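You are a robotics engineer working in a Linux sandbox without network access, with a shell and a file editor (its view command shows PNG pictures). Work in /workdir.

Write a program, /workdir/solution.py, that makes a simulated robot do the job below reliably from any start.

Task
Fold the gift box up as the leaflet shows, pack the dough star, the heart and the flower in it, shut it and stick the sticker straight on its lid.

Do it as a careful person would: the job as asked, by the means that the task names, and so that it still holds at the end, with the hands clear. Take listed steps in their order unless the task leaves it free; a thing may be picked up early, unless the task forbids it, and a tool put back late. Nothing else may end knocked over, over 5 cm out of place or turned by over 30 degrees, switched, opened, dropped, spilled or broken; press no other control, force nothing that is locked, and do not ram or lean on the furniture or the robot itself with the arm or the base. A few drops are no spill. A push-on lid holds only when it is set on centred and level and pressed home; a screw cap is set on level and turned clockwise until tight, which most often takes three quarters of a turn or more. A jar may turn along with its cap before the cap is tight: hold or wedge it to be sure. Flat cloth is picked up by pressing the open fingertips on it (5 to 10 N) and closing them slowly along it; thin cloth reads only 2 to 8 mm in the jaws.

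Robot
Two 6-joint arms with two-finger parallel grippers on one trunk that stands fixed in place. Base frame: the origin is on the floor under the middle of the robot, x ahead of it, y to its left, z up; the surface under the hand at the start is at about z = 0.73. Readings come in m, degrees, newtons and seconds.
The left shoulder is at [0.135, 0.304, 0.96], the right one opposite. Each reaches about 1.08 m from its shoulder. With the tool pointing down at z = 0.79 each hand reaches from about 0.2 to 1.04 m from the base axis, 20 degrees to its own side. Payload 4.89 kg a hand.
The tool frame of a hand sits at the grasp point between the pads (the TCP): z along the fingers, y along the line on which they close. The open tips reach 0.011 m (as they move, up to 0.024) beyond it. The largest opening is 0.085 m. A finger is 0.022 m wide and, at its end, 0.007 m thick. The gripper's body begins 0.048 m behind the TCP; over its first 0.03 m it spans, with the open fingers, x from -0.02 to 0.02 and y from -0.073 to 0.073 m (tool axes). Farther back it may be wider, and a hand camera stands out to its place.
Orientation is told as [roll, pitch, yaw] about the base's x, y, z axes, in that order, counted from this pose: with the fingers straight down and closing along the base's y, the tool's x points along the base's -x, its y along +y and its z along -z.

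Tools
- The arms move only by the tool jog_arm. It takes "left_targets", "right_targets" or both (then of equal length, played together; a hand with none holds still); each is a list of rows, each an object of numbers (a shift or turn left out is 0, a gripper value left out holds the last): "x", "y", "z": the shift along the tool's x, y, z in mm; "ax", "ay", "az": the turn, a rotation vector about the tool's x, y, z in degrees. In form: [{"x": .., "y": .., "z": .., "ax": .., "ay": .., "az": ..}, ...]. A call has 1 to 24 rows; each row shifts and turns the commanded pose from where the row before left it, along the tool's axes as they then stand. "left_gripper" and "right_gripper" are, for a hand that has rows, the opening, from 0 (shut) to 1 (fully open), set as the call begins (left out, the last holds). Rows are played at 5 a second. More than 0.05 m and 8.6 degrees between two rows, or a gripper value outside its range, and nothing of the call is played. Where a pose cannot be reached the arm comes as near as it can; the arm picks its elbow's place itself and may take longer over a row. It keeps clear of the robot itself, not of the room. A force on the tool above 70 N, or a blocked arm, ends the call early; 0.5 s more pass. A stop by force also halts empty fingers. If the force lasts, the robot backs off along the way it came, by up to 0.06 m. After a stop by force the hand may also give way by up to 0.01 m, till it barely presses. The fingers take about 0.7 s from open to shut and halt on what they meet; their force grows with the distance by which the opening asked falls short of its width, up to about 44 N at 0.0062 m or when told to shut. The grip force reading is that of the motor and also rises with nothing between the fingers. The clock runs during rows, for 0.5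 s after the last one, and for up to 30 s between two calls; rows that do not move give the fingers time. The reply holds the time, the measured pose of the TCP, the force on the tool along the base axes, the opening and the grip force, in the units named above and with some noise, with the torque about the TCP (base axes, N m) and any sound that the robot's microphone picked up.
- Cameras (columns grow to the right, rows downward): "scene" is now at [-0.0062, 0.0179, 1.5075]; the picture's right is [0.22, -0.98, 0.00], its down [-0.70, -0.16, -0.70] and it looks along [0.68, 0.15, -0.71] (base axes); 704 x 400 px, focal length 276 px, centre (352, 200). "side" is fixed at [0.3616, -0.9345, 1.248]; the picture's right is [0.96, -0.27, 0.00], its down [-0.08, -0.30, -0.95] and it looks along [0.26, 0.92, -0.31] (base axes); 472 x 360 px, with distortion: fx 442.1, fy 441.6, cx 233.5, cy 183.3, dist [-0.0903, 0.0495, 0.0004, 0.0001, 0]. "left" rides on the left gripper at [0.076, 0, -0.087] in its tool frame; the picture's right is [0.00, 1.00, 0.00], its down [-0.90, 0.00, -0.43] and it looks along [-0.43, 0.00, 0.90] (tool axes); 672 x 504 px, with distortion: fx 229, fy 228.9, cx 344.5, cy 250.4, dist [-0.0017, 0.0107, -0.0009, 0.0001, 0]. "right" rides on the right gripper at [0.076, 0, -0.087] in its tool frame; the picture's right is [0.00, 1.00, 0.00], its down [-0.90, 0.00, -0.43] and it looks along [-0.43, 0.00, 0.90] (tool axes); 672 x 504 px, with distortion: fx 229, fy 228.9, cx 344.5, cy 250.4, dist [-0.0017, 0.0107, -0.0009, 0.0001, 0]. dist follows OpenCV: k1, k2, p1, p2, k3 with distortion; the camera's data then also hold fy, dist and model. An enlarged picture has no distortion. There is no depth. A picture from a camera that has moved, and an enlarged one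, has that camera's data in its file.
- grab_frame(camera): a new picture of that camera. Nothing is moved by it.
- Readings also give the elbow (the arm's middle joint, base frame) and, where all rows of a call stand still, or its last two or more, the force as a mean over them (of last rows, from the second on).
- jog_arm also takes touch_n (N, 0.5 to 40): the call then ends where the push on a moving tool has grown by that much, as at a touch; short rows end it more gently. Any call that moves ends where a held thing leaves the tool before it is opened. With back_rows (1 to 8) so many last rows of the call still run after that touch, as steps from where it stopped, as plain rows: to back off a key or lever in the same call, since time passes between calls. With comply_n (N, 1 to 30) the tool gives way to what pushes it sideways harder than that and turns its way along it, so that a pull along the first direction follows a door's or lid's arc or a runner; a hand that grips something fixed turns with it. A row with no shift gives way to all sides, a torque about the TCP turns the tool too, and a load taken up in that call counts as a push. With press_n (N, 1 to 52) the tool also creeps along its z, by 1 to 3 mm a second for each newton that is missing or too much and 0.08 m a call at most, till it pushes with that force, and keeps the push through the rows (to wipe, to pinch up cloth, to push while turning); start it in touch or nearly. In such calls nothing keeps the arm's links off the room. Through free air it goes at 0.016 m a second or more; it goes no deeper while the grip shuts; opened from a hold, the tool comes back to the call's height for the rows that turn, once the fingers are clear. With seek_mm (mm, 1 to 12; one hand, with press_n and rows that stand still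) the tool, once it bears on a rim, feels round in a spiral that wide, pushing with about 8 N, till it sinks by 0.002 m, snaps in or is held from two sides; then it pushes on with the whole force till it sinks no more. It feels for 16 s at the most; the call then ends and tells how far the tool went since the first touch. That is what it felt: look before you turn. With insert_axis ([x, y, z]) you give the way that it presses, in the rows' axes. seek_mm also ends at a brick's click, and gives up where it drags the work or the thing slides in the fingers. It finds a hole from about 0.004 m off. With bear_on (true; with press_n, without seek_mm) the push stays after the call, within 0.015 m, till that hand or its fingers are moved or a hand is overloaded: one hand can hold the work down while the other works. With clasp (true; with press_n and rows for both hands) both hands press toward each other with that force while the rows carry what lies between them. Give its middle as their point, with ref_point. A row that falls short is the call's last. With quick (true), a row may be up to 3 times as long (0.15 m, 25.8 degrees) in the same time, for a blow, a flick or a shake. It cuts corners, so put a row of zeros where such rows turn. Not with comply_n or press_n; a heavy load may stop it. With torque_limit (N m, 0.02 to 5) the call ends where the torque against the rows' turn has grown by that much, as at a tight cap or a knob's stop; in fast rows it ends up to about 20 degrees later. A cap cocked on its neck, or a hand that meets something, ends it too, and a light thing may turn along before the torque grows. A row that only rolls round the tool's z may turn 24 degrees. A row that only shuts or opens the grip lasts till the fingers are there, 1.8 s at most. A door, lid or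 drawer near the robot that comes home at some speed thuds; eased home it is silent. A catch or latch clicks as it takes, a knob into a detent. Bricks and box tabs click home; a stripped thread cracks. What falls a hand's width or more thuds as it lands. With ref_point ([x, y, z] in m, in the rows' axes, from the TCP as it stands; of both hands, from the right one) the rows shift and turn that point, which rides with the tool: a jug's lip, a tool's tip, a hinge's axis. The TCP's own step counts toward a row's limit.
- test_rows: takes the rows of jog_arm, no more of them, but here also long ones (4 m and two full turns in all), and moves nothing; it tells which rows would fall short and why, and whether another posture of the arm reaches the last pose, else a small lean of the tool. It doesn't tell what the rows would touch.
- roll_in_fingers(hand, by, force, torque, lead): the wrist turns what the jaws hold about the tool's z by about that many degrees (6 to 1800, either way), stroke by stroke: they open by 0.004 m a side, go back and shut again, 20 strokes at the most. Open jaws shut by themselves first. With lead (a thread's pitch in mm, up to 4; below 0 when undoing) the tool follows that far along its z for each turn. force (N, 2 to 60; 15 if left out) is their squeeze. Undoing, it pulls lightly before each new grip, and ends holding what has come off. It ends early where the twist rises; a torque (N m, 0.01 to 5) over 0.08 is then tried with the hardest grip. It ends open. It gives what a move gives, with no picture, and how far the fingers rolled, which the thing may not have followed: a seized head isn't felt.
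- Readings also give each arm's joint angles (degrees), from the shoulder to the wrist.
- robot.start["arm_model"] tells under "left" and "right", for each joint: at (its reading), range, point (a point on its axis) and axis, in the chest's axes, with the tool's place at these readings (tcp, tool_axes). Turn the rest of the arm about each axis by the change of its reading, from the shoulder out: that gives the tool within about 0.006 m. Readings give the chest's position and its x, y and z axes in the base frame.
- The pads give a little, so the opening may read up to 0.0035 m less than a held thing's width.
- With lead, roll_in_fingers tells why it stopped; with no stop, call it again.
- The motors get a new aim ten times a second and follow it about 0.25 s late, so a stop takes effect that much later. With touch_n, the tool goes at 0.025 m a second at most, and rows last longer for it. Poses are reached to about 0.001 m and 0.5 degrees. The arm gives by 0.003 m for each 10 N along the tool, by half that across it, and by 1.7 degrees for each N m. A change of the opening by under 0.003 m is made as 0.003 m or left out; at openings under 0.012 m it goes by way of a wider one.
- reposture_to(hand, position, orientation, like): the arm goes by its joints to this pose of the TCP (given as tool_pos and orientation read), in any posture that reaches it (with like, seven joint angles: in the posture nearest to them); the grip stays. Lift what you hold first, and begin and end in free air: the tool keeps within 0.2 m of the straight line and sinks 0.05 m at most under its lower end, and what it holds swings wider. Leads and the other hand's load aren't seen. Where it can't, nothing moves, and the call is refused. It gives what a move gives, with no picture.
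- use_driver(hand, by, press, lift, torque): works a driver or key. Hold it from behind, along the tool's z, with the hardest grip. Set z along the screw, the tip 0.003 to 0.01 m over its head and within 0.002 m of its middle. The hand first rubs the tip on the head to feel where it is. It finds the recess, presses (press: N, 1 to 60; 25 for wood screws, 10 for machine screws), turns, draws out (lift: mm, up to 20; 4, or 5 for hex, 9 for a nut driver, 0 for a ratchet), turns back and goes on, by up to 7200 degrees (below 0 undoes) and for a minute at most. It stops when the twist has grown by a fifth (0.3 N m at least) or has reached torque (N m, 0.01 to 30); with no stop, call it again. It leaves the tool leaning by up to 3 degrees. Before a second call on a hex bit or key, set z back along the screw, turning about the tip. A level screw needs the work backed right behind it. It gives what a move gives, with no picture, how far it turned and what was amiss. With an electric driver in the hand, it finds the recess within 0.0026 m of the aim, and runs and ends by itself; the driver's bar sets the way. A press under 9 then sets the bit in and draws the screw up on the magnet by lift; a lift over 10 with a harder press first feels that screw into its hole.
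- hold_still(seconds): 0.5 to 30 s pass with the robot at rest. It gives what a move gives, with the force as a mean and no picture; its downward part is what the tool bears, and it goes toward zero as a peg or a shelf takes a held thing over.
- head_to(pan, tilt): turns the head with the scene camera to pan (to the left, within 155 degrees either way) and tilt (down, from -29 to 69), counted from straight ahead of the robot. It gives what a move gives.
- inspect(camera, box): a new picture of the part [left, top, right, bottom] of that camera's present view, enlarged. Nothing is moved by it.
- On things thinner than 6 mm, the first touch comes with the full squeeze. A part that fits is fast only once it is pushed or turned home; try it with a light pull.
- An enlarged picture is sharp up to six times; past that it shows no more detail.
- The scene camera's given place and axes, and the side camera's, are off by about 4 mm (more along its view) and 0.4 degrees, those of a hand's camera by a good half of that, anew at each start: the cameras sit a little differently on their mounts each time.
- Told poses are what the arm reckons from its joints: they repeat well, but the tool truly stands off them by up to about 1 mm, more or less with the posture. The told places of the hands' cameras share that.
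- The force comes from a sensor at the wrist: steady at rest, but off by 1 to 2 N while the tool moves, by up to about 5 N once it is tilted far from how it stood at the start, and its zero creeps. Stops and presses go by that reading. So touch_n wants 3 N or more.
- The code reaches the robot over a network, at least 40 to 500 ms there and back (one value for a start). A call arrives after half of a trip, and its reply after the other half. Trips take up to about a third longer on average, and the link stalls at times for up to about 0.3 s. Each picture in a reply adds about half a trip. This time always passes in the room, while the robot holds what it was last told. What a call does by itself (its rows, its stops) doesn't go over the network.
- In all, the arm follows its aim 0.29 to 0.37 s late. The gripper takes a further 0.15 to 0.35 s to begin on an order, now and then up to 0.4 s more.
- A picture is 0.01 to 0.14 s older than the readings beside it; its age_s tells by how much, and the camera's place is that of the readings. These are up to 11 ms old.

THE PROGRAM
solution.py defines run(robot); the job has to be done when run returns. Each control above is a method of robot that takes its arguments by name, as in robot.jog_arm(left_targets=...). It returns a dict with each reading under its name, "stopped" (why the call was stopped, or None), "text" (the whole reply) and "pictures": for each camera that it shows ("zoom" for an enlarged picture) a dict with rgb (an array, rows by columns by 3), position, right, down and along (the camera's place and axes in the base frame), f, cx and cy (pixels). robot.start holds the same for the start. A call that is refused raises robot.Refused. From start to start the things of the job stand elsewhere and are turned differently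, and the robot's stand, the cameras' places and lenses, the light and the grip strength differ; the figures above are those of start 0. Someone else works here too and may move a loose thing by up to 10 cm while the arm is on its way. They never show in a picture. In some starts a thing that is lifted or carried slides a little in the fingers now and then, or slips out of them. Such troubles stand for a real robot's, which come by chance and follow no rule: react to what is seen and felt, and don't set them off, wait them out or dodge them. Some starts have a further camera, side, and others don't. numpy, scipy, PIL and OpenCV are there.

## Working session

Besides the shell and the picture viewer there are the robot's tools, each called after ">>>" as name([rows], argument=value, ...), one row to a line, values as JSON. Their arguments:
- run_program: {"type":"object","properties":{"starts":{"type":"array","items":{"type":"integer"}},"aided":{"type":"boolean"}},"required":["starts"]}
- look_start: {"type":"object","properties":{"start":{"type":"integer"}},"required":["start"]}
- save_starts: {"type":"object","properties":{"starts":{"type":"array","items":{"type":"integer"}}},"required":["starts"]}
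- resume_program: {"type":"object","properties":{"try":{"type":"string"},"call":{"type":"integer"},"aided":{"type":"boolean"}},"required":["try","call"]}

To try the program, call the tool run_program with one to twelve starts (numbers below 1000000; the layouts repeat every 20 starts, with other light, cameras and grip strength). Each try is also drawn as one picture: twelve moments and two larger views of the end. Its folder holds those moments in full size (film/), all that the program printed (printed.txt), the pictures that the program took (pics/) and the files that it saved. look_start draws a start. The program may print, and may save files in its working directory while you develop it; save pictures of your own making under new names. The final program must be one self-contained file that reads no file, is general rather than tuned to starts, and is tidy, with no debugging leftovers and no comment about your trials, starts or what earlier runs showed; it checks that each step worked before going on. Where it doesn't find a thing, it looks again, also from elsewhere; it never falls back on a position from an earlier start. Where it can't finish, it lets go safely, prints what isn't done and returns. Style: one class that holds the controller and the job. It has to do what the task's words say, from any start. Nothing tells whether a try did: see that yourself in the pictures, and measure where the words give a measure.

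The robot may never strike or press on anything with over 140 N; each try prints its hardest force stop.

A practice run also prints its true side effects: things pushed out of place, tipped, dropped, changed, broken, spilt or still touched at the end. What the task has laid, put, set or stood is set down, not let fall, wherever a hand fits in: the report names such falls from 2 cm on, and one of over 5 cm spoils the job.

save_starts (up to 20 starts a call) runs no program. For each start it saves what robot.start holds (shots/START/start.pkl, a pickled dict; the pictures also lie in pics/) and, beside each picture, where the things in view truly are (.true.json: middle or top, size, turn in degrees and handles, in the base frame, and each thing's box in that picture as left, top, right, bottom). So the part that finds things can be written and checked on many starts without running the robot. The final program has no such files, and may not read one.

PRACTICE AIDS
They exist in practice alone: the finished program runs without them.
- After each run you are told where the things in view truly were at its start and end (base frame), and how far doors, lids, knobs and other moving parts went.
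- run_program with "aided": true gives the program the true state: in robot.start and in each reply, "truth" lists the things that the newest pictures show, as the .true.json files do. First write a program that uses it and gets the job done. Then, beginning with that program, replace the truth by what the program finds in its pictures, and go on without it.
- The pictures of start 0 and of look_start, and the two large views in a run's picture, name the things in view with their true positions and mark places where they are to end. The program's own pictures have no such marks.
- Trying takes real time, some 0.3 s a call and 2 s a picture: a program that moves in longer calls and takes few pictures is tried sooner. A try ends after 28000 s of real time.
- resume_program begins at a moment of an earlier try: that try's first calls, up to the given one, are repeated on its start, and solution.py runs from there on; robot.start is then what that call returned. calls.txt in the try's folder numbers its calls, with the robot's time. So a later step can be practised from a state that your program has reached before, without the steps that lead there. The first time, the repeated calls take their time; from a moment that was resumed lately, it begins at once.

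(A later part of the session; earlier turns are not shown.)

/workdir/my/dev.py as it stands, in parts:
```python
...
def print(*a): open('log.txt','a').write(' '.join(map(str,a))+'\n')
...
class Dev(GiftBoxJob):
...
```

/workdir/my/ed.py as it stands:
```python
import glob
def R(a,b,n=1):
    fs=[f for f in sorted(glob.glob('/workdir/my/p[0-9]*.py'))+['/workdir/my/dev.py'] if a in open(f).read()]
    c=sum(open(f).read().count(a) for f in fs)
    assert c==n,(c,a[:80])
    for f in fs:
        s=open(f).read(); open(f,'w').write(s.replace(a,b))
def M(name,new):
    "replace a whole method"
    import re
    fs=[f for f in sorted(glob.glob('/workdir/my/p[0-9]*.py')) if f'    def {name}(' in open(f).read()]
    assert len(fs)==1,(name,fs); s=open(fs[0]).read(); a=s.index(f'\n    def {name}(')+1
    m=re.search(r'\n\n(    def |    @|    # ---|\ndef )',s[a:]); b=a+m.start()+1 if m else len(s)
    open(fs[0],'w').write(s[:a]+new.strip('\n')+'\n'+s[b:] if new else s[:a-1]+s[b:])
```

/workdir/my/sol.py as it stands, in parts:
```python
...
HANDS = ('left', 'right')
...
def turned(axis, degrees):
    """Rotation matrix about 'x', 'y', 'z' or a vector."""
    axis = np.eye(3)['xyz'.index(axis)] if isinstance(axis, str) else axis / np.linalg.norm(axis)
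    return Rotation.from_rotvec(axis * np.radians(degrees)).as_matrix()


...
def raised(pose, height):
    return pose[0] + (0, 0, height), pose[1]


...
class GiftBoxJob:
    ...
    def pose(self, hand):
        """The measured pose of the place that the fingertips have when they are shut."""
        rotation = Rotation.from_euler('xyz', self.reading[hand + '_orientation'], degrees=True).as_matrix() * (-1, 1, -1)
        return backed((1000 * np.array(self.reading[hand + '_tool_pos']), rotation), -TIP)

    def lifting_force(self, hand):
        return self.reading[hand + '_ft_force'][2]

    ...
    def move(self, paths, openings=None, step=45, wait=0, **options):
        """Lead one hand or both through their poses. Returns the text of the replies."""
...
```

>>> run_program(starts=[52], aided=true)

```text
start 52: the program ran to its end; ended at 134 s after 59 calls; force stops 0; side effects: none; picture: runs/076_start52/film.png
truly, at the start (base frame, m): gift box middle [0.632, -0.092, 0.731], turned 54.0 degrees; dough star middle [0.821, 0.26, 0.739], turned 106.0 degrees; gift box inside top [0.628, -0.09, 0.733], turned 54.0 degrees; heart middle [0.667, 0.266, 0.739], turned -159.0 degrees; flower middle [0.598, 0.192, 0.739], turned 103.0 degrees; sticker middle [0.622, -0.387, 0.805], turned -59.0 degrees; gift box left inner wall middle [0.526, -0.235, 0.731], turned to 0.0 degrees (shut 90.0, open 0.0); gift box left wall top middle [0.544, -0.21, 0.731], turned to 0.0 degrees (shut 90.0, open 0.0); dough bead middle [0.66, 0.435, 0.748], turned 90.0 degrees; gift box left outer wall middle [0.563, -0.185, 0.731], turned to -0.0 degrees (shut 90.0, open 0.0); sticker feeder middle [0.673, -0.356, 0.767], turned -59.0 degrees; gift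 box left front ear middle [0.633, -0.229, 0.731], turned to -0.0 degrees (shut 90.0, open 0.0); tail knob middle [0.76, 0.435, 0.747], turned -90.0 degrees; gift box left back ear middle [0.5, -0.131, 0.731], turned to 0.0 degrees (shut 90.0, open 0.0); leg piece middle [0.579, 0.449, 0.735], turned 25.0 degrees; gift box front wall middle [0.699, -0.142, 0.731], turned to 0.0 degrees (shut 90.0, open 0.0)
truly, at the end (base frame, m): gift box middle [0.542, -0.039, 0.732], turned -90.0 degrees; dough star middle [0.821, 0.26, 0.739], turned 106.0 degrees; gift box inside top [0.546, -0.039, 0.733], turned -90.0 degrees; heart middle [0.667, 0.266, 0.739], turned -159.0 degrees; flower middle [0.598, 0.192, 0.739], turned 103.0 degrees; sticker middle [0.622, -0.387, 0.805], turned -59.0 degrees; dough bead middle [0.58, 0.55, 0.748], turned 90.0 degrees; dough bead middle [0.57, 0.64, 0.748], turned 90.0 degrees; black round brick middle [0.568, -0.539, 0.742], turned 90.0 degrees; yellow two-by-three brick middle [0.579, -0.597, 0.742], turned 90.0 degrees; black round brick middle [0.567, -0.487, 0.742], turned -92.0 degrees; white two-by-two brick middle [0.643, -0.591, 0.742], turned 90.0 degrees; yellow two-by-four brick middle [0.643, -0.515, 0.742], turned -92.0 degrees; leg piece middle [0.579, 0.449, 0.735], turned 25.0 degrees; leg piece middle [0.579, 0.742, 0.735], turned -20.0 degrees; dough bead middle [0.66, 0.435, 0.748], turned 90.0 degrees
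truly, parts that move: gift box left inner wall turns from 90 (shut) to 0 (open) degrees: 0 at the start, 0 to 0.1 on the way, 0.1 at the end; gift box left wall top turns from 90 (shut) to 0 (open) degrees: 0 at the start, -0.1 to 0 on the way, -0.1 at the end; gift box left outer wall turns from 90 (shut) to 0 (open) degrees: -0 at the start, -0 to 0.1 on the way, -0 at the end; gift box left front ear turns from 90 (shut) to 0 (open) degrees: -0 at the start, -0 to 0.1 on the way, 0.1 at the end; gift box left back ear turns from 90 (shut) to 0 (open) degrees: 0 at the start, 0 to 0.4 on the way, 0.4 at the end; gift box front wall turns from 90 (shut) to 0 (open) degrees: 0 at the start, 0 to 0.2 on the way, 0.2 at the end; gift box right lid wing turns from 90 (shut) to 0 (open) degrees: 0 at the start, 0 to 0.8 on the way, 0.8 at the end; gift box lid turns from 90 (shut) to 0 (open) degrees: -0 at the start, -0 to -0 on the way, 0 at the end
```

```bash
cd /workdir; my/l | cut -c1-250 | grep -v "stand_aside\|let_go" | head -80
```

```text
== 076_start52
[0] bring the blank to the table's edge #0 t=0 
  look q0.85 mv(-2.2,1.9,-0.1) err(-5.2,-3.6,0.1)  | 
   #4 drag:731 L(50.1,195.5,25.4) F(0.8,-0.4,-0.2) o0.0 R(-20.4,-84.1,25.5) F(0.5,-0.3,0.5) o0.0 
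   #5 drag:732 L(49.9,195.3,3.6) F(0.9,-0.9,1.7) o0.0 
   #6 drag:736 L(50.0,195.1,3.1) F(0.1,2.6,9.8) o0.0 R(-19.9,-83.9,3.2) F(-1.8,2.1,9.6) o0.0 
   #7 drag:739 L(93.0,182.2,2.9) F(-3.2,1.6,9.5) o0.0 R(-92.6,-35.0,3.1) F(4.3,-1.0,8.3) o0.0 
  look q0.84 mv(0.4,-1.2,0.2) err(-4.4,-4.6,-0.2)  | 
   #11 drag:731 L(18.7,195.9,24.5) F(0.9,0.1,-0.2) o0.0 R(-20.7,-82.7,24.8) F(0.0,-0.1,0.9) o0.0 
   #12 drag:732 L(19.0,195.5,3.5) F(1.0,-0.3,1.6) o0.0 
   #13 drag:736 L(19.3,195.1,3.0) F(-1.3,3.2,10.3) o0.0 R(-19.4,-83.8,3.1) F(-1.8,1.2,9.7) o0.0 
   #14 drag:739 L(79.6,177.2,2.9) F(-4.7,3.3,11.9) o0.0 R(-95.7,-42.9,3.2) F(2.8,-2.8,8.4) o0.0 
  look q0.82 mv(0.3,-1.4,-0.4) err(-1.9,-5.5,-0.6)  | 
   #18 drag:731 L(20.5,196.2,23.0) F(0.1,0.2,-0.4) o0.0 R(-22.3,-83.5,24.0) F(-0.1,-0.1,0.6) o0.0 
   #19 drag:732 L(20.6,195.6,3.6) F(-0.1,0.5,1.0) o0.0 
   #20 drag:736 L(20.6,195.5,3.2) F(-0.8,4.1,8.8) o0.0 R(-20.6,-84.1,3.3) F(-3.4,0.6,9.2) o0.0 
   #21 drag:739 L(66.9,179.4,2.9) F(-5.1,2.6,11.6) o0.0 R(-88.3,-55.9,3.1) F(3.0,-2.8,7.9) o0.0 
  look q0.80 mv(-2.3,1.9,-0.7) err(-0.5,-6.0,-0.3)  | 
   #25 drag:731 L(-19.7,194.9,24.4) F(0.3,0.6,-0.5) o0.0 R(17.9,-83.8,24.6) F(0.3,0.1,0.8) o0.0 
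   #26 drag:732 L(-19.7,195.1,3.4) F(0.2,0.2,0.9) o0.0 
   #27 drag:736 L(-19.6,195.1,2.9) F(-1.7,0.9,8.6) o0.0 R(19.6,-84.1,3.0) F(-2.5,-0.8,10.0) o0.0 
   #28 drag:739 L(29.7,193.8,2.8) F(-5.0,1.4,11.4) o0.0 R(-59.0,-74.1,3.0) F(4.5,-1.6,8.0) o0.0 
  look q0.82 mv(1.6,1.7,1.7) err(1.9,-5.6,0.3)  | 
   #32 drag:731 L(-51.5,193.9,24.4) F(-0.2,0.6,-0.2) o0.0 R(47.8,-30.9,23.7) F(0.3,0.1,0.2) o0.0 
   #33 drag:732 L(-51.4,194.1,3.6) F(0.5,0.5,1.2) o0.0 
   #34 drag:736 L(-50.8,194.3,2.9) F(-4.0,0.1,9.5) o0.0 R(49.7,-30.2,3.0) F(-2.2,-1.7,8.9) o0.0 
   #35 drag:739 L(15.1,203.6,2.8) F(-6.3,1.4,11.2) o0.0 R(-10.6,-40.9,3.2) F(3.4,-1.5,8.3) o0.0 
  look q0.84 mv(3.5,-0.3,1.8) err(3.2,-4.4,0.2)  | 
   #39 drag:731 L(-49.7,195.6,25.3) F(-0.4,0.2,-0.5) o0.0 R(49.3,-31.5,23.6) F(0.6,0.1,0.5) o0.0 
   #40 drag:732 L(-49.7,196.0,3.7) F(-0.1,0.2,1.0) o0.0 
   #41 drag:736 L(-49.6,195.9,2.9) F(-3.4,1.7,8.4) o0.0 R(49.7,-30.1,3.0) F(-0.4,-2.0,9.8) o0.0 
   #42 drag:739 L(21.8,206.8,3.1) F(-6.4,-0.3,10.6) o0.0 R(-6.9,-37.4,3.2) F(3.1,-2.0,9.0) o0.0 
  look q0.83 mv(2.8,-1.2,0.8) err(5.1,-3.1,0.2)  | 
   #46 drag:731 L(-50.5,194.5,24.1) F(-0.3,-0.2,-0.5) o0.0 R(171.7,0.1,24.5) F(0.7,0.1,0.1) o0.0 
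   #47 drag:732 L(-50.2,194.7,3.5) F(-0.9,-0.4,1.5) o0.0 
   #48 drag:736 L(-50.0,195.1,3.0) F(-3.9,-3.1,9.0) o0.0 R(170.8,0.3,3.0) F(-0.1,-0.8,9.3) o0.0 
   #49 drag:739 L(36.2,240.5,3.0) F(-4.6,-0.7,9.9) o0.0 R(129.6,-38.3,2.9) F(4.8,0.7,8.1) o0.0 
  look q0.85 mv(-0.7,0.2,-0.7) err(6.7,-0.5,-0.3)  | 
   #53 drag:731 L(-170.3,-0.4,23.1) F(-0.8,0.0,-0.4) o0.0 R(170.5,26.0,24.6) F(0.5,-0.2,0.7) o0.0 
   #54 drag:732 L(-170.9,-1.1,3.5) F(-0.2,0.6,0.9) o0.0 
   #55 drag:736 L(-170.7,-0.4,3.0) F(-1.7,-3.3,9.8) o0.0 R(170.2,25.2,3.0) F(0.7,-2.3,10.9) o0.0 
   #56 drag:739 L(-173.0,17.6,2.9) F(1.2,-4.2,10.8) o0.0 R(168.7,18.7,2.8) F(4.1,-3.0,10.4) o0.0 
  look q0.85 mv(2.8,-2.8,-0.0) err(6.2,-0.2,0.0)  | 
end #59 t=133 err(6.2,-0.2,0.0)
```

```bash
cd /workdir; cat runs/073_start52/printed.txt | cut -c1-120; sed -n 29,62p runs/073_start52/calls.txt | tr '\n' ';'; ls runs/073_start52/pics | grep png | head -30 | tr '\n' ' '; python3 - <<E
import cv2,numpy as np,glob
fs=sorted(glob.glob('runs/073_start52/pics/*_scene.png'))[5:9]
ims=[cv2.imread(f)[90:330,150:600] for f in fs]; print(fs)
ims=[cv2.resize(i,None,fx=1.5,fy=1.5,interpolation=cv2.INTER_CUBIC) for i in ims]
cv2.imwrite('my/a.png',np.vstack([np.hstack(ims[:2]),np.hstack(ims[2:4])]))
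E
```

```text
Letting go to look again: a hand was stopped (stopped in row 3 (left hand): the force on the tool passed its limit at 70
Letting go to look again: a hand was stopped (stopped in row 3 (left hand): the force on the tool passed its limit at 70
Letting go to look again: a hand was stopped (stopped in row 6 (left hand): the force on the tool passed its limit at 70
The box is folded, packed, shut and labelled.
29 67.9 s jog_arm;30 68.1 s grab_frame;31 68.7 s inspect;32 73.2 s jog_arm;33 75.2 s jog_arm;34 77.2 s jog_arm;35 78.4 s jog_arm;36 80.7 s jog_arm;37 82.8 s jog_arm;38 86.6 s jog_arm;39 88.1 s jog_arm;40 88.4 s grab_frame;41 88.9 s inspect;42 93.3 s jog_arm;43 95.4 s jog_arm;44 97.4 s jog_arm;45 98.8 s jog_arm;46 101.3 s jog_arm;47 103.5 s jog_arm;48 107.2 s jog_arm;49 108.8 s jog_arm;50 109.0 s grab_frame;51 109.4 s inspect;52 113.8 s jog_arm;53 116.0 s jog_arm;54 117.9 s jog_arm;55 119.8 s jog_arm;56 122.2 s jog_arm;57 124.4 s jog_arm;58 128.3 s jog_arm;59 129.8 s jog_arm;60 130.3 s grab_frame;61 130.8 s inspect;62 135.2 s jog_arm;000_left.png 000_right.png 000_scene.png 000_side.png 002_scene.png 003_zoom.png 011_scene.png 012_zoom.png 020_scene.png 021_zoom.png 029_scene.png 030_zoom.png 038_scene.png 039_zoom.png 051_scene.png 052_zoom.png 064_scene.png 065_zoom.png 077_scene.png 078_zoom.png 086_scene.png 087_zoom.png 094_scene.png 095_zoom.png 102_scene.png 103_zoom.png 104_right.png 106_left.png 107_zoom.png 111_left.png ['runs/073_start52/pics/038_scene.png', 'runs/073_start52/pics/051_scene.png', 'runs/073_start52/pics/064_scene.png', 'runs/073_start52/pics/077_scene.png']
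```

View /workdir/my/a.png

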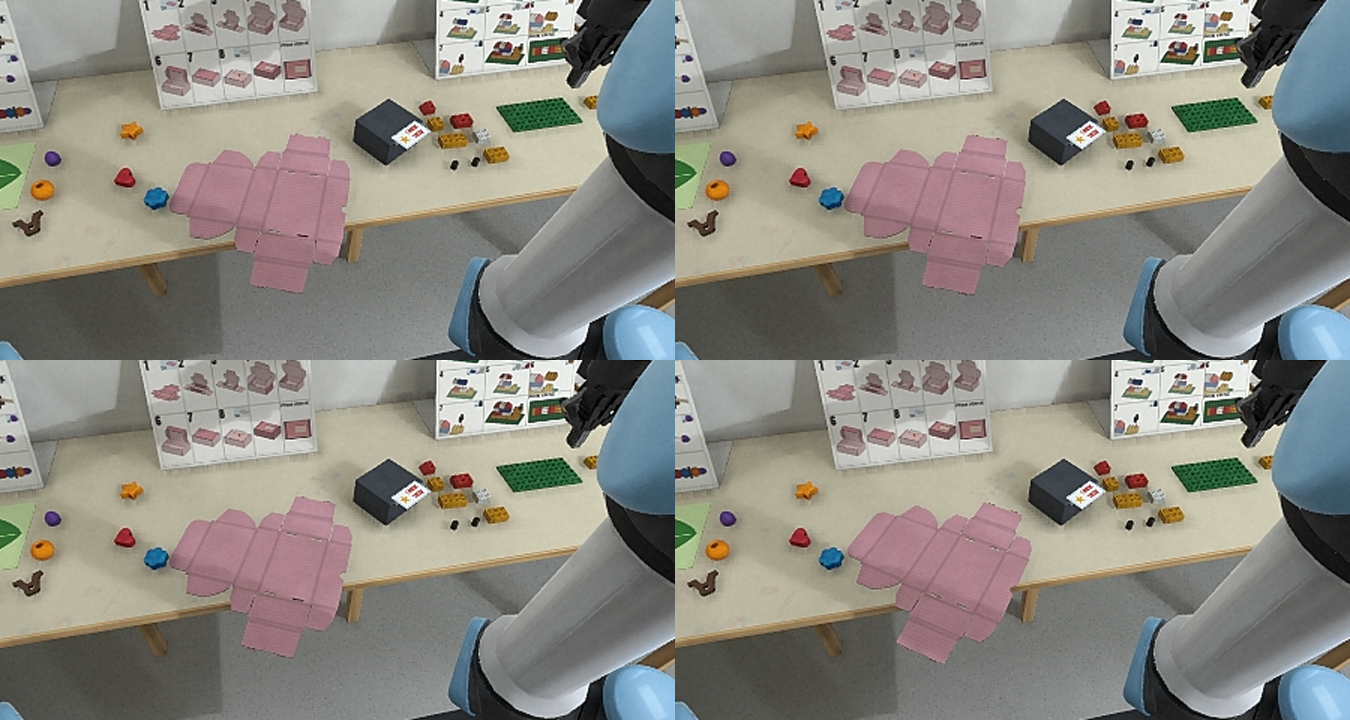

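```bash
cd /workdir; my/mk last=1 v=0
```

```text
(no output)
```

>>> resume_program(try="073_start52", call=28, aided=true)

```text
start 52: the program ran to its end; ended at 136 s after 31 calls; force stops 0; side effects: none; picture: runs/077_start52/film.png
truly, at the start (base frame, m): gift box middle [0.632, -0.092, 0.731], turned 54.0 degrees; dough star middle [0.821, 0.26, 0.739], turned 106.0 degrees; gift box inside top [0.628, -0.09, 0.733], turned 54.0 degrees; heart middle [0.667, 0.266, 0.739], turned -159.0 degrees; flower middle [0.598, 0.192, 0.739], turned 103.0 degrees; sticker middle [0.622, -0.387, 0.805], turned -59.0 degrees; gift box left inner wall middle [0.526, -0.235, 0.731], turned to 0.0 degrees (shut 90.0, open 0.0); gift box left wall top middle [0.544, -0.21, 0.731], turned to 0.0 degrees (shut 90.0, open 0.0); dough bead middle [0.66, 0.435, 0.748], turned 90.0 degrees; gift box left outer wall middle [0.563, -0.185, 0.731], turned to -0.0 degrees (shut 90.0, open 0.0); sticker feeder middle [0.673, -0.356, 0.767], turned -59.0 degrees; gift box left front ear middle [0.633, -0.229, 0.731], turned to -0.0 degrees (shut 90.0, open 0.0); tail knob middle [0.76, 0.435, 0.747], turned -90.0 degrees; gift box left back ear middle [0.5, -0.131, 0.731], turned to 0.0 degrees (shut 90.0, open 0.0); leg piece middle [0.579, 0.449, 0.735], turned 25.0 degrees; gift box front wall middle [0.699, -0.142, 0.731], turned to 0.0 degrees (shut 90.0, open 0.0)
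truly, at the end (base frame, m): gift box middle [0.541, -0.04, 0.732], turned -90.0 degrees; dough star middle [0.821, 0.26, 0.739], turned 106.0 degrees; gift box inside top [0.545, -0.04, 0.733], turned -90.0 degrees; heart middle [0.667, 0.266, 0.739], turned -159.0 degrees; flower middle [0.598, 0.192, 0.739], turned 103.0 degrees; sticker middle [0.622, -0.387, 0.805], turned -59.0 degrees; dough bead middle [0.58, 0.55, 0.748], turned 90.0 degrees; dough bead middle [0.57, 0.64, 0.748], turned 90.0 degrees; black round brick middle [0.568, -0.539, 0.742], turned 90.0 degrees; yellow two-by-three brick middle [0.579, -0.597, 0.742], turned 90.0 degrees; black round brick middle [0.567, -0.487, 0.742], turned -92.0 degrees; white two-by-two brick middle [0.643, -0.591, 0.742], turned 90.0 degrees; leg piece middle [0.579, 0.449, 0.735], turned 25.0 degrees; yellow two-by-four brick middle [0.643, -0.515, 0.742], turned -92.0 degrees; leg piece middle [0.579, 0.742, 0.735], turned -20.0 degrees; dough bead middle [0.66, 0.435, 0.748], turned 90.0 degrees
truly, parts that move: gift box left inner wall turns from 90 (shut) to 0 (open) degrees: 0 at the start, 0 to 0.1 on the way, 0.1 at the end; gift box left wall top turns from 90 (shut) to 0 (open) degrees: 0 at the start, -0.1 to 0 on the way, -0.1 at the end; gift box left outer wall turns from 90 (shut) to 0 (open) degrees: -0 at the start, -0 to 0.1 on the way, -0 at the end; gift box left front ear turns from 90 (shut) to 0 (open) degrees: -0 at the start, -0 to 0.3 on the way, 0.3 at the end; gift box left back ear turns from 90 (shut) to 0 (open) degrees: 0 at the start, 0 to 0.5 on the way, 0.5 at the end; gift box front wall turns from 90 (shut) to 0 (open) degrees: 0 at the start, 0 to 0.3 on the way, 0.3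 at the end; gift box right lid wing turns from 90 (shut) to 0 (open) degrees: 0 at the start, 0 to 0.8 on the way, 0.8 at the end; gift box lid turns from 90 (shut) to 0 (open) degrees: -0 at the start, -0 to -0 on the way, -0 at the end
```

```bash
cd /workdir; my/l | cut -c1-250 | grep -v "stand_aside\|let_go" | head -60
```

```text
== 077_start52
[0] bring the blank to the table's edge #0 t=64 
  look q0.82 mv(2.0,1.6,1.5) err(1.6,-5.5,-0.5)  | 
   #4 drag:731 L(-50.8,194.4,25.6) F(0.1,0.4,-1.0) o0.0 R(48.6,-29.1,25.4) F(0.1,0.1,1.0) o0.0 
   #5 drag:732 L(-51.0,193.9,3.5) F(-0.4,0.3,1.0) o0.0 
   #6 drag:736 L(-50.3,194.4,2.9) F(-3.3,-2.1,9.3) o0.0 R(50.3,-30.2,3.2) F(-1.9,-1.5,10.3) o0.0 
   #7 drag:739 L(17.3,204.8,3.0) F(-5.8,1.2,11.0) o0.0 R(-7.8,-40.1,3.2) F(4.3,-1.5,8.7) o0.0 
  look q0.84 mv(2.8,0.0,1.6) err(3.9,-4.7,-0.6)  | 
   #11 drag:731 L(-49.5,195.3,25.0) F(-0.2,0.4,-0.1) o0.0 R(49.7,-30.0,25.4) F(0.5,-0.5,-0.3) o0.0 
   #12 drag:732 L(-49.4,195.4,3.6) F(-0.3,-0.4,0.7) o0.0 
   #13 drag:736 L(-49.5,195.4,3.1) F(0.4,0.7,7.5) o0.0 R(49.7,-30.2,2.9) F(-1.1,-2.0,10.4) o0.0 
   #14 drag:739 L(42.6,224.9,2.8) F(-5.6,-0.8,10.9) o0.0 R(14.2,-19.4,2.9) F(3.8,-2.5,8.8) o0.0 
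  look q0.84 mv(3.7,-0.5,0.5) err(5.5,-3.3,-0.5)  | 
   #18 drag:731 L(-49.9,196.9,24.7) F(-0.5,-0.3,-0.4) o0.0 R(116.4,0.0,24.1) F(0.6,-0.4,0.1) o0.0 
   #19 drag:732 L(-49.6,196.7,3.4) F(-0.8,-0.5,1.7) o0.0 
   #20 drag:736 L(-49.7,196.8,3.0) F(-1.5,2.2,7.8) o0.0 R(114.8,-0.1,2.9) F(-1.6,-4.2,10.9) o0.0 
   #21 drag:739 L(39.9,201.3,3.0) F(-2.2,-4.4,9.9) o0.0 R(84.0,-49.8,3.1) F(2.5,-4.4,9.4) o0.0 
  look q0.85 mv(1.2,-1.7,0.3) err(5.6,-0.8,-0.3)  | 
   #25 drag:731 L(-170.0,1.0,25.0) F(-0.4,-0.1,-0.2) o0.0 R(169.0,-0.7,25.5) F(0.5,0.1,0.9) o0.0 
   #26 drag:732 L(-170.3,0.9,3.6) F(-0.1,0.2,1.4) o0.0 
   #27 drag:736 L(-170.2,1.0,3.1) F(-3.2,-0.8,9.8) o0.0 R(169.3,-0.1,3.2) F(-2.5,-2.3,10.8) o0.0 
   #28 drag:739 L(-189.9,39.1,3.1) F(2.1,-2.1,9.5) o0.0 R(147.9,7.4,2.9) F(4.8,-0.3,9.7) o0.0 
  look q0.85 mv(-0.8,1.3,0.0) err(5.8,-0.3,-0.0)  | 
end #31 t=135 err(5.8,-0.3,-0.0)
```

```bash
cd /workdir; cat > solution.py <<'E'
import numpy as np
def run(robot):
    s=robot.start
    f=open('log.txt','w')
    f.write(s['text'][:1500]+'\n')
    for c in ('left','scene'):
        r=robot.grab_frame(camera=c)
    f.write(str([ (e['name'],e['centre'],e.get('yaw'),e.get('now')) for e in (r['truth'] if isinstance(r['truth'],list) else r['truth']['things']) if e['name']=='gift box']))
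    robot.inspect(camera='left',box=[200,200,480,420])
E
```

```text
(no output)
```

>>> resume_program(try="073_start52", call=34, aided=true)

```text
start 52: the program ran to its end; ended at 78 s after 3 calls; force stops 0; side effects: home box is still touched; home box lid is still touched; picture: runs/078_start52/film.png
truly, at the start (base frame, m): gift box middle [0.632, -0.092, 0.731], turned 54.0 degrees; dough star middle [0.821, 0.26, 0.739], turned 106.0 degrees; gift box inside top [0.628, -0.09, 0.733], turned 54.0 degrees; heart middle [0.667, 0.266, 0.739], turned -159.0 degrees; flower middle [0.598, 0.192, 0.739], turned 103.0 degrees; sticker middle [0.622, -0.387, 0.805], turned -59.0 degrees; gift box left inner wall middle [0.526, -0.235, 0.731], turned to 0.0 degrees (shut 90.0, open 0.0); gift box left wall top middle [0.544, -0.21, 0.731], turned to 0.0 degrees (shut 90.0, open 0.0); dough bead middle [0.66, 0.435, 0.748], turned 90.0 degrees; gift box left outer wall middle [0.563, -0.185, 0.731], turned to -0.0 degrees (shut 90.0, open 0.0); sticker feeder middle [0.673, -0.356, 0.767], turned -59.0 degrees; gift box left front ear middle [0.633, -0.229, 0.731], turned to -0.0 degrees (shut 90.0, open 0.0); tail knob middle [0.76, 0.435, 0.747], turned -90.0 degrees; gift box left back ear middle [0.5, -0.131, 0.731], turned to 0.0 degrees (shut 90.0, open 0.0); leg piece middle [0.579, 0.449, 0.735], turned 25.0 degrees; gift box front wall middle [0.699, -0.142, 0.731], turned to 0.0 degrees (shut 90.0, open 0.0)
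truly, at the end (base frame, m): gift box middle [0.537, -0.105, 0.731], turned -21.0 degrees; dough star middle [0.821, 0.26, 0.739], turned 106.0 degrees; gift box inside top [0.539, -0.101, 0.733], turned -21.0 degrees; heart middle [0.667, 0.266, 0.739], turned -159.0 degrees; flower middle [0.598, 0.192, 0.739], turned 103.0 degrees; sticker middle [0.622, -0.387, 0.805], turned -59.0 degrees; gift box left lid wing middle [0.506, 0.086, 0.732], turned to 0.4 degrees (shut 90.0, open 0.0); gift box lid middle [0.596, 0.051, 0.731], turned to -0.0 degrees (shut 90.0, open 0.0); gift box tuck flap middle [0.624, 0.124, 0.732], turned to 0.5 degrees (shut 90.0, open 0.0); gift box right outer wall middle [0.646, -0.146, 0.732], turned to 0.0 degrees (shut 90.0, open 0.0); gift box front wall middle [0.508, -0.184, 0.731], turned to 0.0 degrees (shut 90.0, open 0.0); gift box right front ear middle [0.611, -0.221, 0.732], turned to 0.5 degrees (shut 90.0, open 0.0); gift box right wall top middle [0.675, -0.157, 0.732], turned to -0.0 degrees (shut 90.0, open 0.0); gift box back wall middle [0.567, -0.026, 0.731], turned to -0.0 degrees (shut 90.0, open 0.0); gift box right back ear middle [0.669, -0.067, 0.732], turned to 0.5 degrees (shut 90.0, open 0.0); gift box right inner wall middle [0.703, -0.168, 0.732], turned to 0.0 degrees (shut 90.0, open 0.0)
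truly, parts that move: gift box left inner wall turns from 90 (shut) to 0 (open) degrees: 0 at the start, 0 to 0 on the way, 0 at the end; gift box left wall top turns from 90 (shut) to 0 (open) degrees: 0 at the start, 0 to 0 on the way, -0 at the end; gift box left outer wall turns from 90 (shut) to 0 (open) degrees: -0 at the start, -0 to -0 on the way, 0 at the end; gift box left front ear turns from 90 (shut) to 0 (open) degrees: -0 at the start, -0 to 0.3 on the way, 0.3 at the end; gift box left back ear turns from 90 (shut) to 0 (open) degrees: 0 at the start, 0 to 0.4 on the way, 0.4 at the end; gift box front wall turns from 90 (shut) to 0 (open) degrees: 0 at the start, 0 to 0 on the way, 0 at the end; gift box tuck flap turns from 90 (shut) to 0 (open) degrees: 0.5 at the start, 0.5 to 0.5 on the way, 0.5 at the end; gift box lid turns from 90 (shut) to 0 (open) degrees: 0 at the start, 0 to 0 on the way, -0 at the end
```

>>> resume_program(try="073_start52", call=35, aided=true)

```text
start 52: the program ran to its end; ended at 79 s after 3 calls; force stops 1, the hardest at 70 N; side effects: home box is still touched; home box lid is still touched; picture: runs/079_start52/film.png
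truly, at the start (base frame, m): gift box middle [0.632, -0.092, 0.731], turned 54.0 degrees; dough star middle [0.821, 0.26, 0.739], turned 106.0 degrees; gift box inside top [0.628, -0.09, 0.733], turned 54.0 degrees; heart middle [0.667, 0.266, 0.739], turned -159.0 degrees; flower middle [0.598, 0.192, 0.739], turned 103.0 degrees; sticker middle [0.622, -0.387, 0.805], turned -59.0 degrees; gift box left inner wall middle [0.526, -0.235, 0.731], turned to 0.0 degrees (shut 90.0, open 0.0); gift box left wall top middle [0.544, -0.21, 0.731], turned to 0.0 degrees (shut 90.0, open 0.0); dough bead middle [0.66, 0.435, 0.748], turned 90.0 degrees; gift box left outer wall middle [0.563, -0.185, 0.731], turned to -0.0 degrees (shut 90.0, open 0.0); sticker feeder middle [0.673, -0.356, 0.767], turned -59.0 degrees; gift box left front ear middle [0.633, -0.229, 0.731], turned to -0.0 degrees (shut 90.0, open 0.0); tail knob middle [0.76, 0.435, 0.747], turned -90.0 degrees; gift box left back ear middle [0.5, -0.131, 0.731], turned to 0.0 degrees (shut 90.0, open 0.0); leg piece middle [0.579, 0.449, 0.735], turned 25.0 degrees; gift box front wall middle [0.699, -0.142, 0.731], turned to 0.0 degrees (shut 90.0, open 0.0)
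truly, at the end (base frame, m): gift box middle [0.535, -0.104, 0.732], turned -22.0 degrees; dough star middle [0.821, 0.26, 0.739], turned 106.0 degrees; gift box inside top [0.536, -0.1, 0.733], turned -22.0 degrees; heart middle [0.667, 0.266, 0.739], turned -159.0 degrees; flower middle [0.598, 0.192, 0.739], turned 103.0 degrees; sticker middle [0.622, -0.387, 0.805], turned -59.0 degrees; gift box left lid wing middle [0.508, 0.088, 0.732], turned to 0.7 degrees (shut 90.0, open 0.0); gift box lid middle [0.597, 0.05, 0.731], turned to 0.0 degrees (shut 90.0, open 0.0); gift box tuck flap middle [0.627, 0.123, 0.732], turned to 0.5 degrees (shut 90.0, open 0.0); gift box right outer wall middle [0.642, -0.148, 0.732], turned to 0.0 degrees (shut 90.0, open 0.0); gift box front wall middle [0.503, -0.182, 0.732], turned to 0.1 degrees (shut 90.0, open 0.0); gift box right front ear middle [0.605, -0.222, 0.732], turned to 0.5 degrees (shut 90.0, open 0.0); gift box right wall top middle [0.671, -0.159, 0.732], turned to -0.0 degrees (shut 90.0, open 0.0); gift box back wall middle [0.566, -0.026, 0.732], turned to -0.0 degrees (shut 90.0, open 0.0); gift box right back ear middle [0.667, -0.069, 0.732], turned to 0.5 degrees (shut 90.0, open 0.0); gift box right inner wall middle [0.699, -0.171, 0.732], turned to 0.0 degrees (shut 90.0, open 0.0)
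truly, parts that move: gift box left inner wall turns from 90 (shut) to 0 (open) degrees: 0 at the start, 0 to 0 on the way, 0 at the end; gift box left wall top turns from 90 (shut) to 0 (open) degrees: 0 at the start, 0 to 0 on the way, 0 at the end; gift box left outer wall turns from 90 (shut) to 0 (open) degrees: -0 at the start, -0 to -0 on the way, -0 at the end; gift box left front ear turns from 90 (shut) to 0 (open) degrees: -0 at the start, -0 to -0 on the way, -0 at the end; gift box left back ear turns from 90 (shut) to 0 (open) degrees: 0 at the start, 0 to 0 on the way, 0 at the end; gift box front wall turns from 90 (shut) to 0 (open) degrees: 0 at the start, 0 to 0.1 on the way, 0.1 at the end; gift box left lid wing turns from 90 (shut) to 0 (open) degrees: 0.4 at the start, 0.4 to 0.7 on the way, 0.7 at the end; gift box lid turns from 90 (shut) to 0 (open) degrees: -0 at the start, -0 to -0 on the way, 0 at the end
```

```bash
cd /workdir; cat runs/078*/log.txt; echo; cat runs/079*/log.txt; ls runs/079*/pics
```

```text
t: 77.2
left_tool_pos: [0.5583, 0.1056, 0.7566]
left_orientation: [-10.0, -0.3, 3.5]
left_ft_force: [-0.8, 3.6, 8.4]
left_ft_torque: [-0.06, 0.11, -0.01]
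left_opening: 0.0
left_gripper_force: 26.0
left_joint angles: [15.1, 33.2, 0.0, 113.3, 150.0, 80.6, 18.8]
left_elbow: [0.2829, 0.3532, 1.316]
right_tool_pos: [0.5738, -0.1491, 0.7568]
right_orientation: [10.1, 0.1, 3.8]
right_ft_force: [-4.3, -0.5, 10.6]
right_ft_torque: [0.04, 0.12, 0.04]
right_opening: 0.0
right_gripper_force: 27.5
right_joint angles: [10.1, 32.7, 0.0, 113.1, 146.8, 80.0, 6.5]
right_elbow: [0.285, -0.3732, 1.3179]
left joints allow a turn about the tool's z of: [190.0, -150.0]
right joints allow a turn about the tool's z of: [160.0, -180.0]
chest position: [-0.0004, 0.0002, 0.9598]
chest axes: [[1.0, 0.0, 0.0005], [0.0, 1.0, -0.0001], [-0.0005, 0.0001, 1.0]]
head pan, tilt: [-10.6, 49.4]
[('gift box', [0.537, -0.105, 0.731], -21.0, None)]
t: 78.4
left_tool_pos: [0.5629, 0.1053, 0.7575]
left_orientation: [-10.0, -0.3, 1.3]
left_ft_force: [0.4, 0.4, 1.5]
left_ft_torque: [-0.13, -0.09, -0.01]
left_opening: 0.0
left_gripper_force: 0.0
left_joint angles: [15.0, 33.5, 0.0, 112.4, 148.9, 80.5, 16.5]
left_elbow: [0.2849, 0.3532, 1.315]
right_tool_pos: [0.5706, -0.1498, 0.7576]
right_orientation: [10.1, -0.2, 0.6]
right_ft_force: [-0.4, -0.8, 0.4]
right_ft_torque: [0.1, -0.04, -0.01]
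right_opening: 0.0
right_gripper_force: 27.5
right_joint angles: [10.2, 32.2, 0.0, 114.3, 148.5, 80.1, 9.7]
right_elbow: [0.282, -0.3732, 1.3189]
left joints allow a turn about the tool's z of: [190.0, -150.0]
right joints allow a turn about the tool's z of: [160.0, -180.0]
chest position: [-0.0004, -0.0, 0.9598]
chest axes: [[1.0, -0.0001, 0.0004], [0.0001, 1.0, 0.0001], [-0.0004, -0.0001, 1.0]]
head pan, tilt: [-10.6, 49.4]
stops so far: 1, the hardest at 70 N
stopped in row 3 (left hand): the force on the tool passed its limit at 70 N (the readings are from after the stop); the commanded pose is now the measured one
[('gift box', [0.535, -0.104, 0.732], -22.0, None)]051_left.json
051_left.png
052_scene.json
052_scene.png
053_zoom.json
053_zoom.png
```

```bash
cd /workdir; cat > my/x.py <<'E'

def run(robot):
    j=Dev(robot); j.box.update(x=537,y=-105,yaw=-21)
    home={h:raised(j.pose(h),-2.6) for h in HANDS}
    def reset():
        j.aim={h:j.pose(h) for h in HANDS}
        j.move({h:[raised(j.aim[h],10),raised(home[h],12)] for h in HANDS},dict.fromkeys(HANDS,0),wait=2)
        j.aim={h:j.pose(h) for h in HANDS}
        j.move({h:[home[h]] for h in HANDS},step=7,wait=1)
    reset()
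    for spin in (4,0):
      for step in (4,10,20):
        out=[]
        for rep in range(2):
          n=max(2,int(20/step))
          for name,seq in (('+',range(1,n+1)),('-',range(n-1,-1,-1))):
            P={h:[(home[h][0]+(k*step*(1 if h=='left' else -0.7 if spin else 1),0,0),turned('z',-spin*k*step/10)@home[h][1]) for k in seq] for h in HANDS}
            try: j.move(P,step=45,wait=1); out.append(f"{name}{j.lifting_force('left'):.0f}/{j.lifting_force('right'):.0f}")
            except RuntimeError as e:
                out.append(name+'STOP'+str(e)[31:52]); reset(); break
        print('RES',spin,step,*out)
E
my/mk x
```

```text
(no output)
```

>>> resume_program(try="073_start52", call=34)

```text
start 52: the program ran to its end; ended at 127 s after 29 calls; force stops 2, the hardest at 70 N; side effects: home box is still touched; home box lid is still touched; home box left dust is still touched; picture: runs/080_start52/film.png
truly, at the start (base frame, m): gift box middle [0.632, -0.092, 0.731], turned 54.0 degrees; dough star middle [0.821, 0.26, 0.739], turned 106.0 degrees; gift box inside top [0.628, -0.09, 0.733], turned 54.0 degrees; heart middle [0.667, 0.266, 0.739], turned -159.0 degrees; flower middle [0.598, 0.192, 0.739], turned 103.0 degrees; sticker middle [0.622, -0.387, 0.805], turned -59.0 degrees; gift box left inner wall middle [0.526, -0.235, 0.731], turned to 0.0 degrees (shut 90.0, open 0.0); gift box left wall top middle [0.544, -0.21, 0.731], turned to 0.0 degrees (shut 90.0, open 0.0); dough bead middle [0.66, 0.435, 0.748], turned 90.0 degrees; gift box left outer wall middle [0.563, -0.185, 0.731], turned to -0.0 degrees (shut 90.0, open 0.0); sticker feeder middle [0.673, -0.356, 0.767], turned -59.0 degrees;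 gift box left front ear middle [0.633, -0.229, 0.731], turned to -0.0 degrees (shut 90.0, open 0.0); tail knob middle [0.76, 0.435, 0.747], turned -90.0 degrees; gift box left back ear middle [0.5, -0.131, 0.731], turned to 0.0 degrees (shut 90.0, open 0.0); leg piece middle [0.579, 0.449, 0.735], turned 25.0 degrees; gift box front wall middle [0.699, -0.142, 0.731], turned to 0.0 degrees (shut 90.0, open 0.0)
truly, at the end (base frame, m): gift box middle [0.552, -0.093, 0.732], turned -26.0 degrees; dough star middle [0.821, 0.26, 0.739], turned 106.0 degrees; gift box inside top [0.554, -0.09, 0.733], turned -26.0 degrees; heart middle [0.667, 0.266, 0.739], turned -159.0 degrees; flower middle [0.596, 0.196, 0.739], turned 99.0 degrees; sticker middle [0.622, -0.387, 0.805], turned -59.0 degrees; gift box left lid wing middle [0.538, 0.1, 0.731], turned to 0.0 degrees (shut 90.0, open 0.0); gift box front wall middle [0.516, -0.169, 0.732], turned to 0.6 degrees (shut 90.0, open 0.0); gift box right front ear middle [0.615, -0.215, 0.732], turned to 0.5 degrees (shut 90.0, open 0.0); gift box lid middle [0.625, 0.057, 0.731], turned to 0.0 degrees (shut 90.0, open 0.0); gift box right outer wall middle [0.657, -0.143, 0.732], turned to 0.0 degrees (shut 90.0, open 0.0); gift box tuck flap middle [0.659, 0.128, 0.732], turned to 0.9 degrees (shut 90.0, open 0.0); gift box left back ear middle [0.489, 0.029, 0.732], turned to 0.7 degrees (shut 90.0, open 0.0); gift box right wall top middle [0.685, -0.157, 0.732], turned to -0.0 degrees (shut 90.0, open 0.0); gift box back wall middle [0.589, -0.017, 0.732], turned to -0.0 degrees (shut 90.0, open 0.0); gift box right inner wall middle [0.712, -0.17, 0.732], turned to 0.0 degrees (shut 90.0, open 0.0)
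truly, parts that move: gift box left inner wall turns from 90 (shut) to 0 (open) degrees: 0 at the start, 0 to 0 on the way, 0 at the end; gift box left wall top turns from 90 (shut) to 0 (open) degrees: 0 at the start, 0 to 0 on the way, 0 at the end; gift box left outer wall turns from 90 (shut) to 0 (open) degrees: -0 at the start, -0 to -0 on the way, -0 at the end; gift box left front ear turns from 90 (shut) to 0 (open) degrees: -0 at the start, -0 to -0 on the way, -0 at the end; gift box left back ear turns from 90 (shut) to 0 (open) degrees: 0 at the start, 0 to 0.7 on the way, 0.7 at the end; gift box front wall turns from 90 (shut) to 0 (open) degrees: 0 at the start, 0 to 0.6 on the way, 0.6 at the end; gift box left lid wing turns from 90 (shut) to 0 (open) degrees: 0.4 at the start, 0 to 1.4 on the way, 0 at the end; gift box lid turns from 90 (shut) to 0 (open) degrees: -0 at the start, -0 to -0 on the way, 0 at the end
```

```bash
cd /workdir; my/l | cut -c1-200
```

```text
== 080_start52
RES 4 4 +6/6 -4/9 +7/7 -6/9
RES 4 10 +8/8 -5/9 +8/8 -6/9
   #14 run:1512 L(-35.0,208.9,3.8) F(0.3,0.2,-0.5) o0.0 R(36.5,-28.0,3.5) F(1.0,1.1,2.9) o0.0 stopped in row 3 (right hand): the force on the tool passed its limit at 70 N (the readings are from after
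RES 4 20 +8/7 -6/10 +9/8 -STOProw 3 (right hand): t
RES 0 4 +7/9 -6/8 +8/9 -6/8
   #23 run:1512 L(-44.8,204.5,3.9) F(-1.2,1.7,1.8) o1.3 R(59.5,-20.7,4.0) F(2.0,0.4,3.8) o0.0 stopped in row 3 (left hand): the force on the tool passed its limit at 70 N (the readings are from after 
RES 0 10 +8/11 -7/8 +STOProw 3 (left hand): th
RES 0 20 +8/8 -7/7 +9/8 -7/8
```

```bash
cd /workdir; : > my/x.py; cat > /tmp/e.py <<'E'
import sys; sys.path.insert(0,'/workdir/my')
from ed import *
R('''                  step=15, wait=1)
        if abs(rise)''','''                  step=15, wait=1, touch_n=35)
        if abs(rise)''')
E
python3 /tmp/e.py; my/mk last=1 v=0; cat > my/d <<'E'
#!/usr/bin/env python3
# d [run]: drag summary
import sys,glob,re,os
os.chdir('/workdir/runs'); n=int(sys.argv[1]) if len(sys.argv)>1 else int(sorted(os.listdir('.'))[-1][:3])
for d in sorted(glob.glob(f'{n:03d}_*'),key=lambda d:int(d.split('start')[1])):
    L=open(d+'/log.txt').read().split('\n')
    print(d,'drags',sum('drag:732' in l for l in L),[l[:40] for l in L if l.startswith(('end','FAIL','Lett'))])
    for l in L:
        if 'drag:739' in l and ('stopped' in l or '-v' in sys.argv): print(l[:230])
E
chmod +x my/d
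```

```text
(no output)
```

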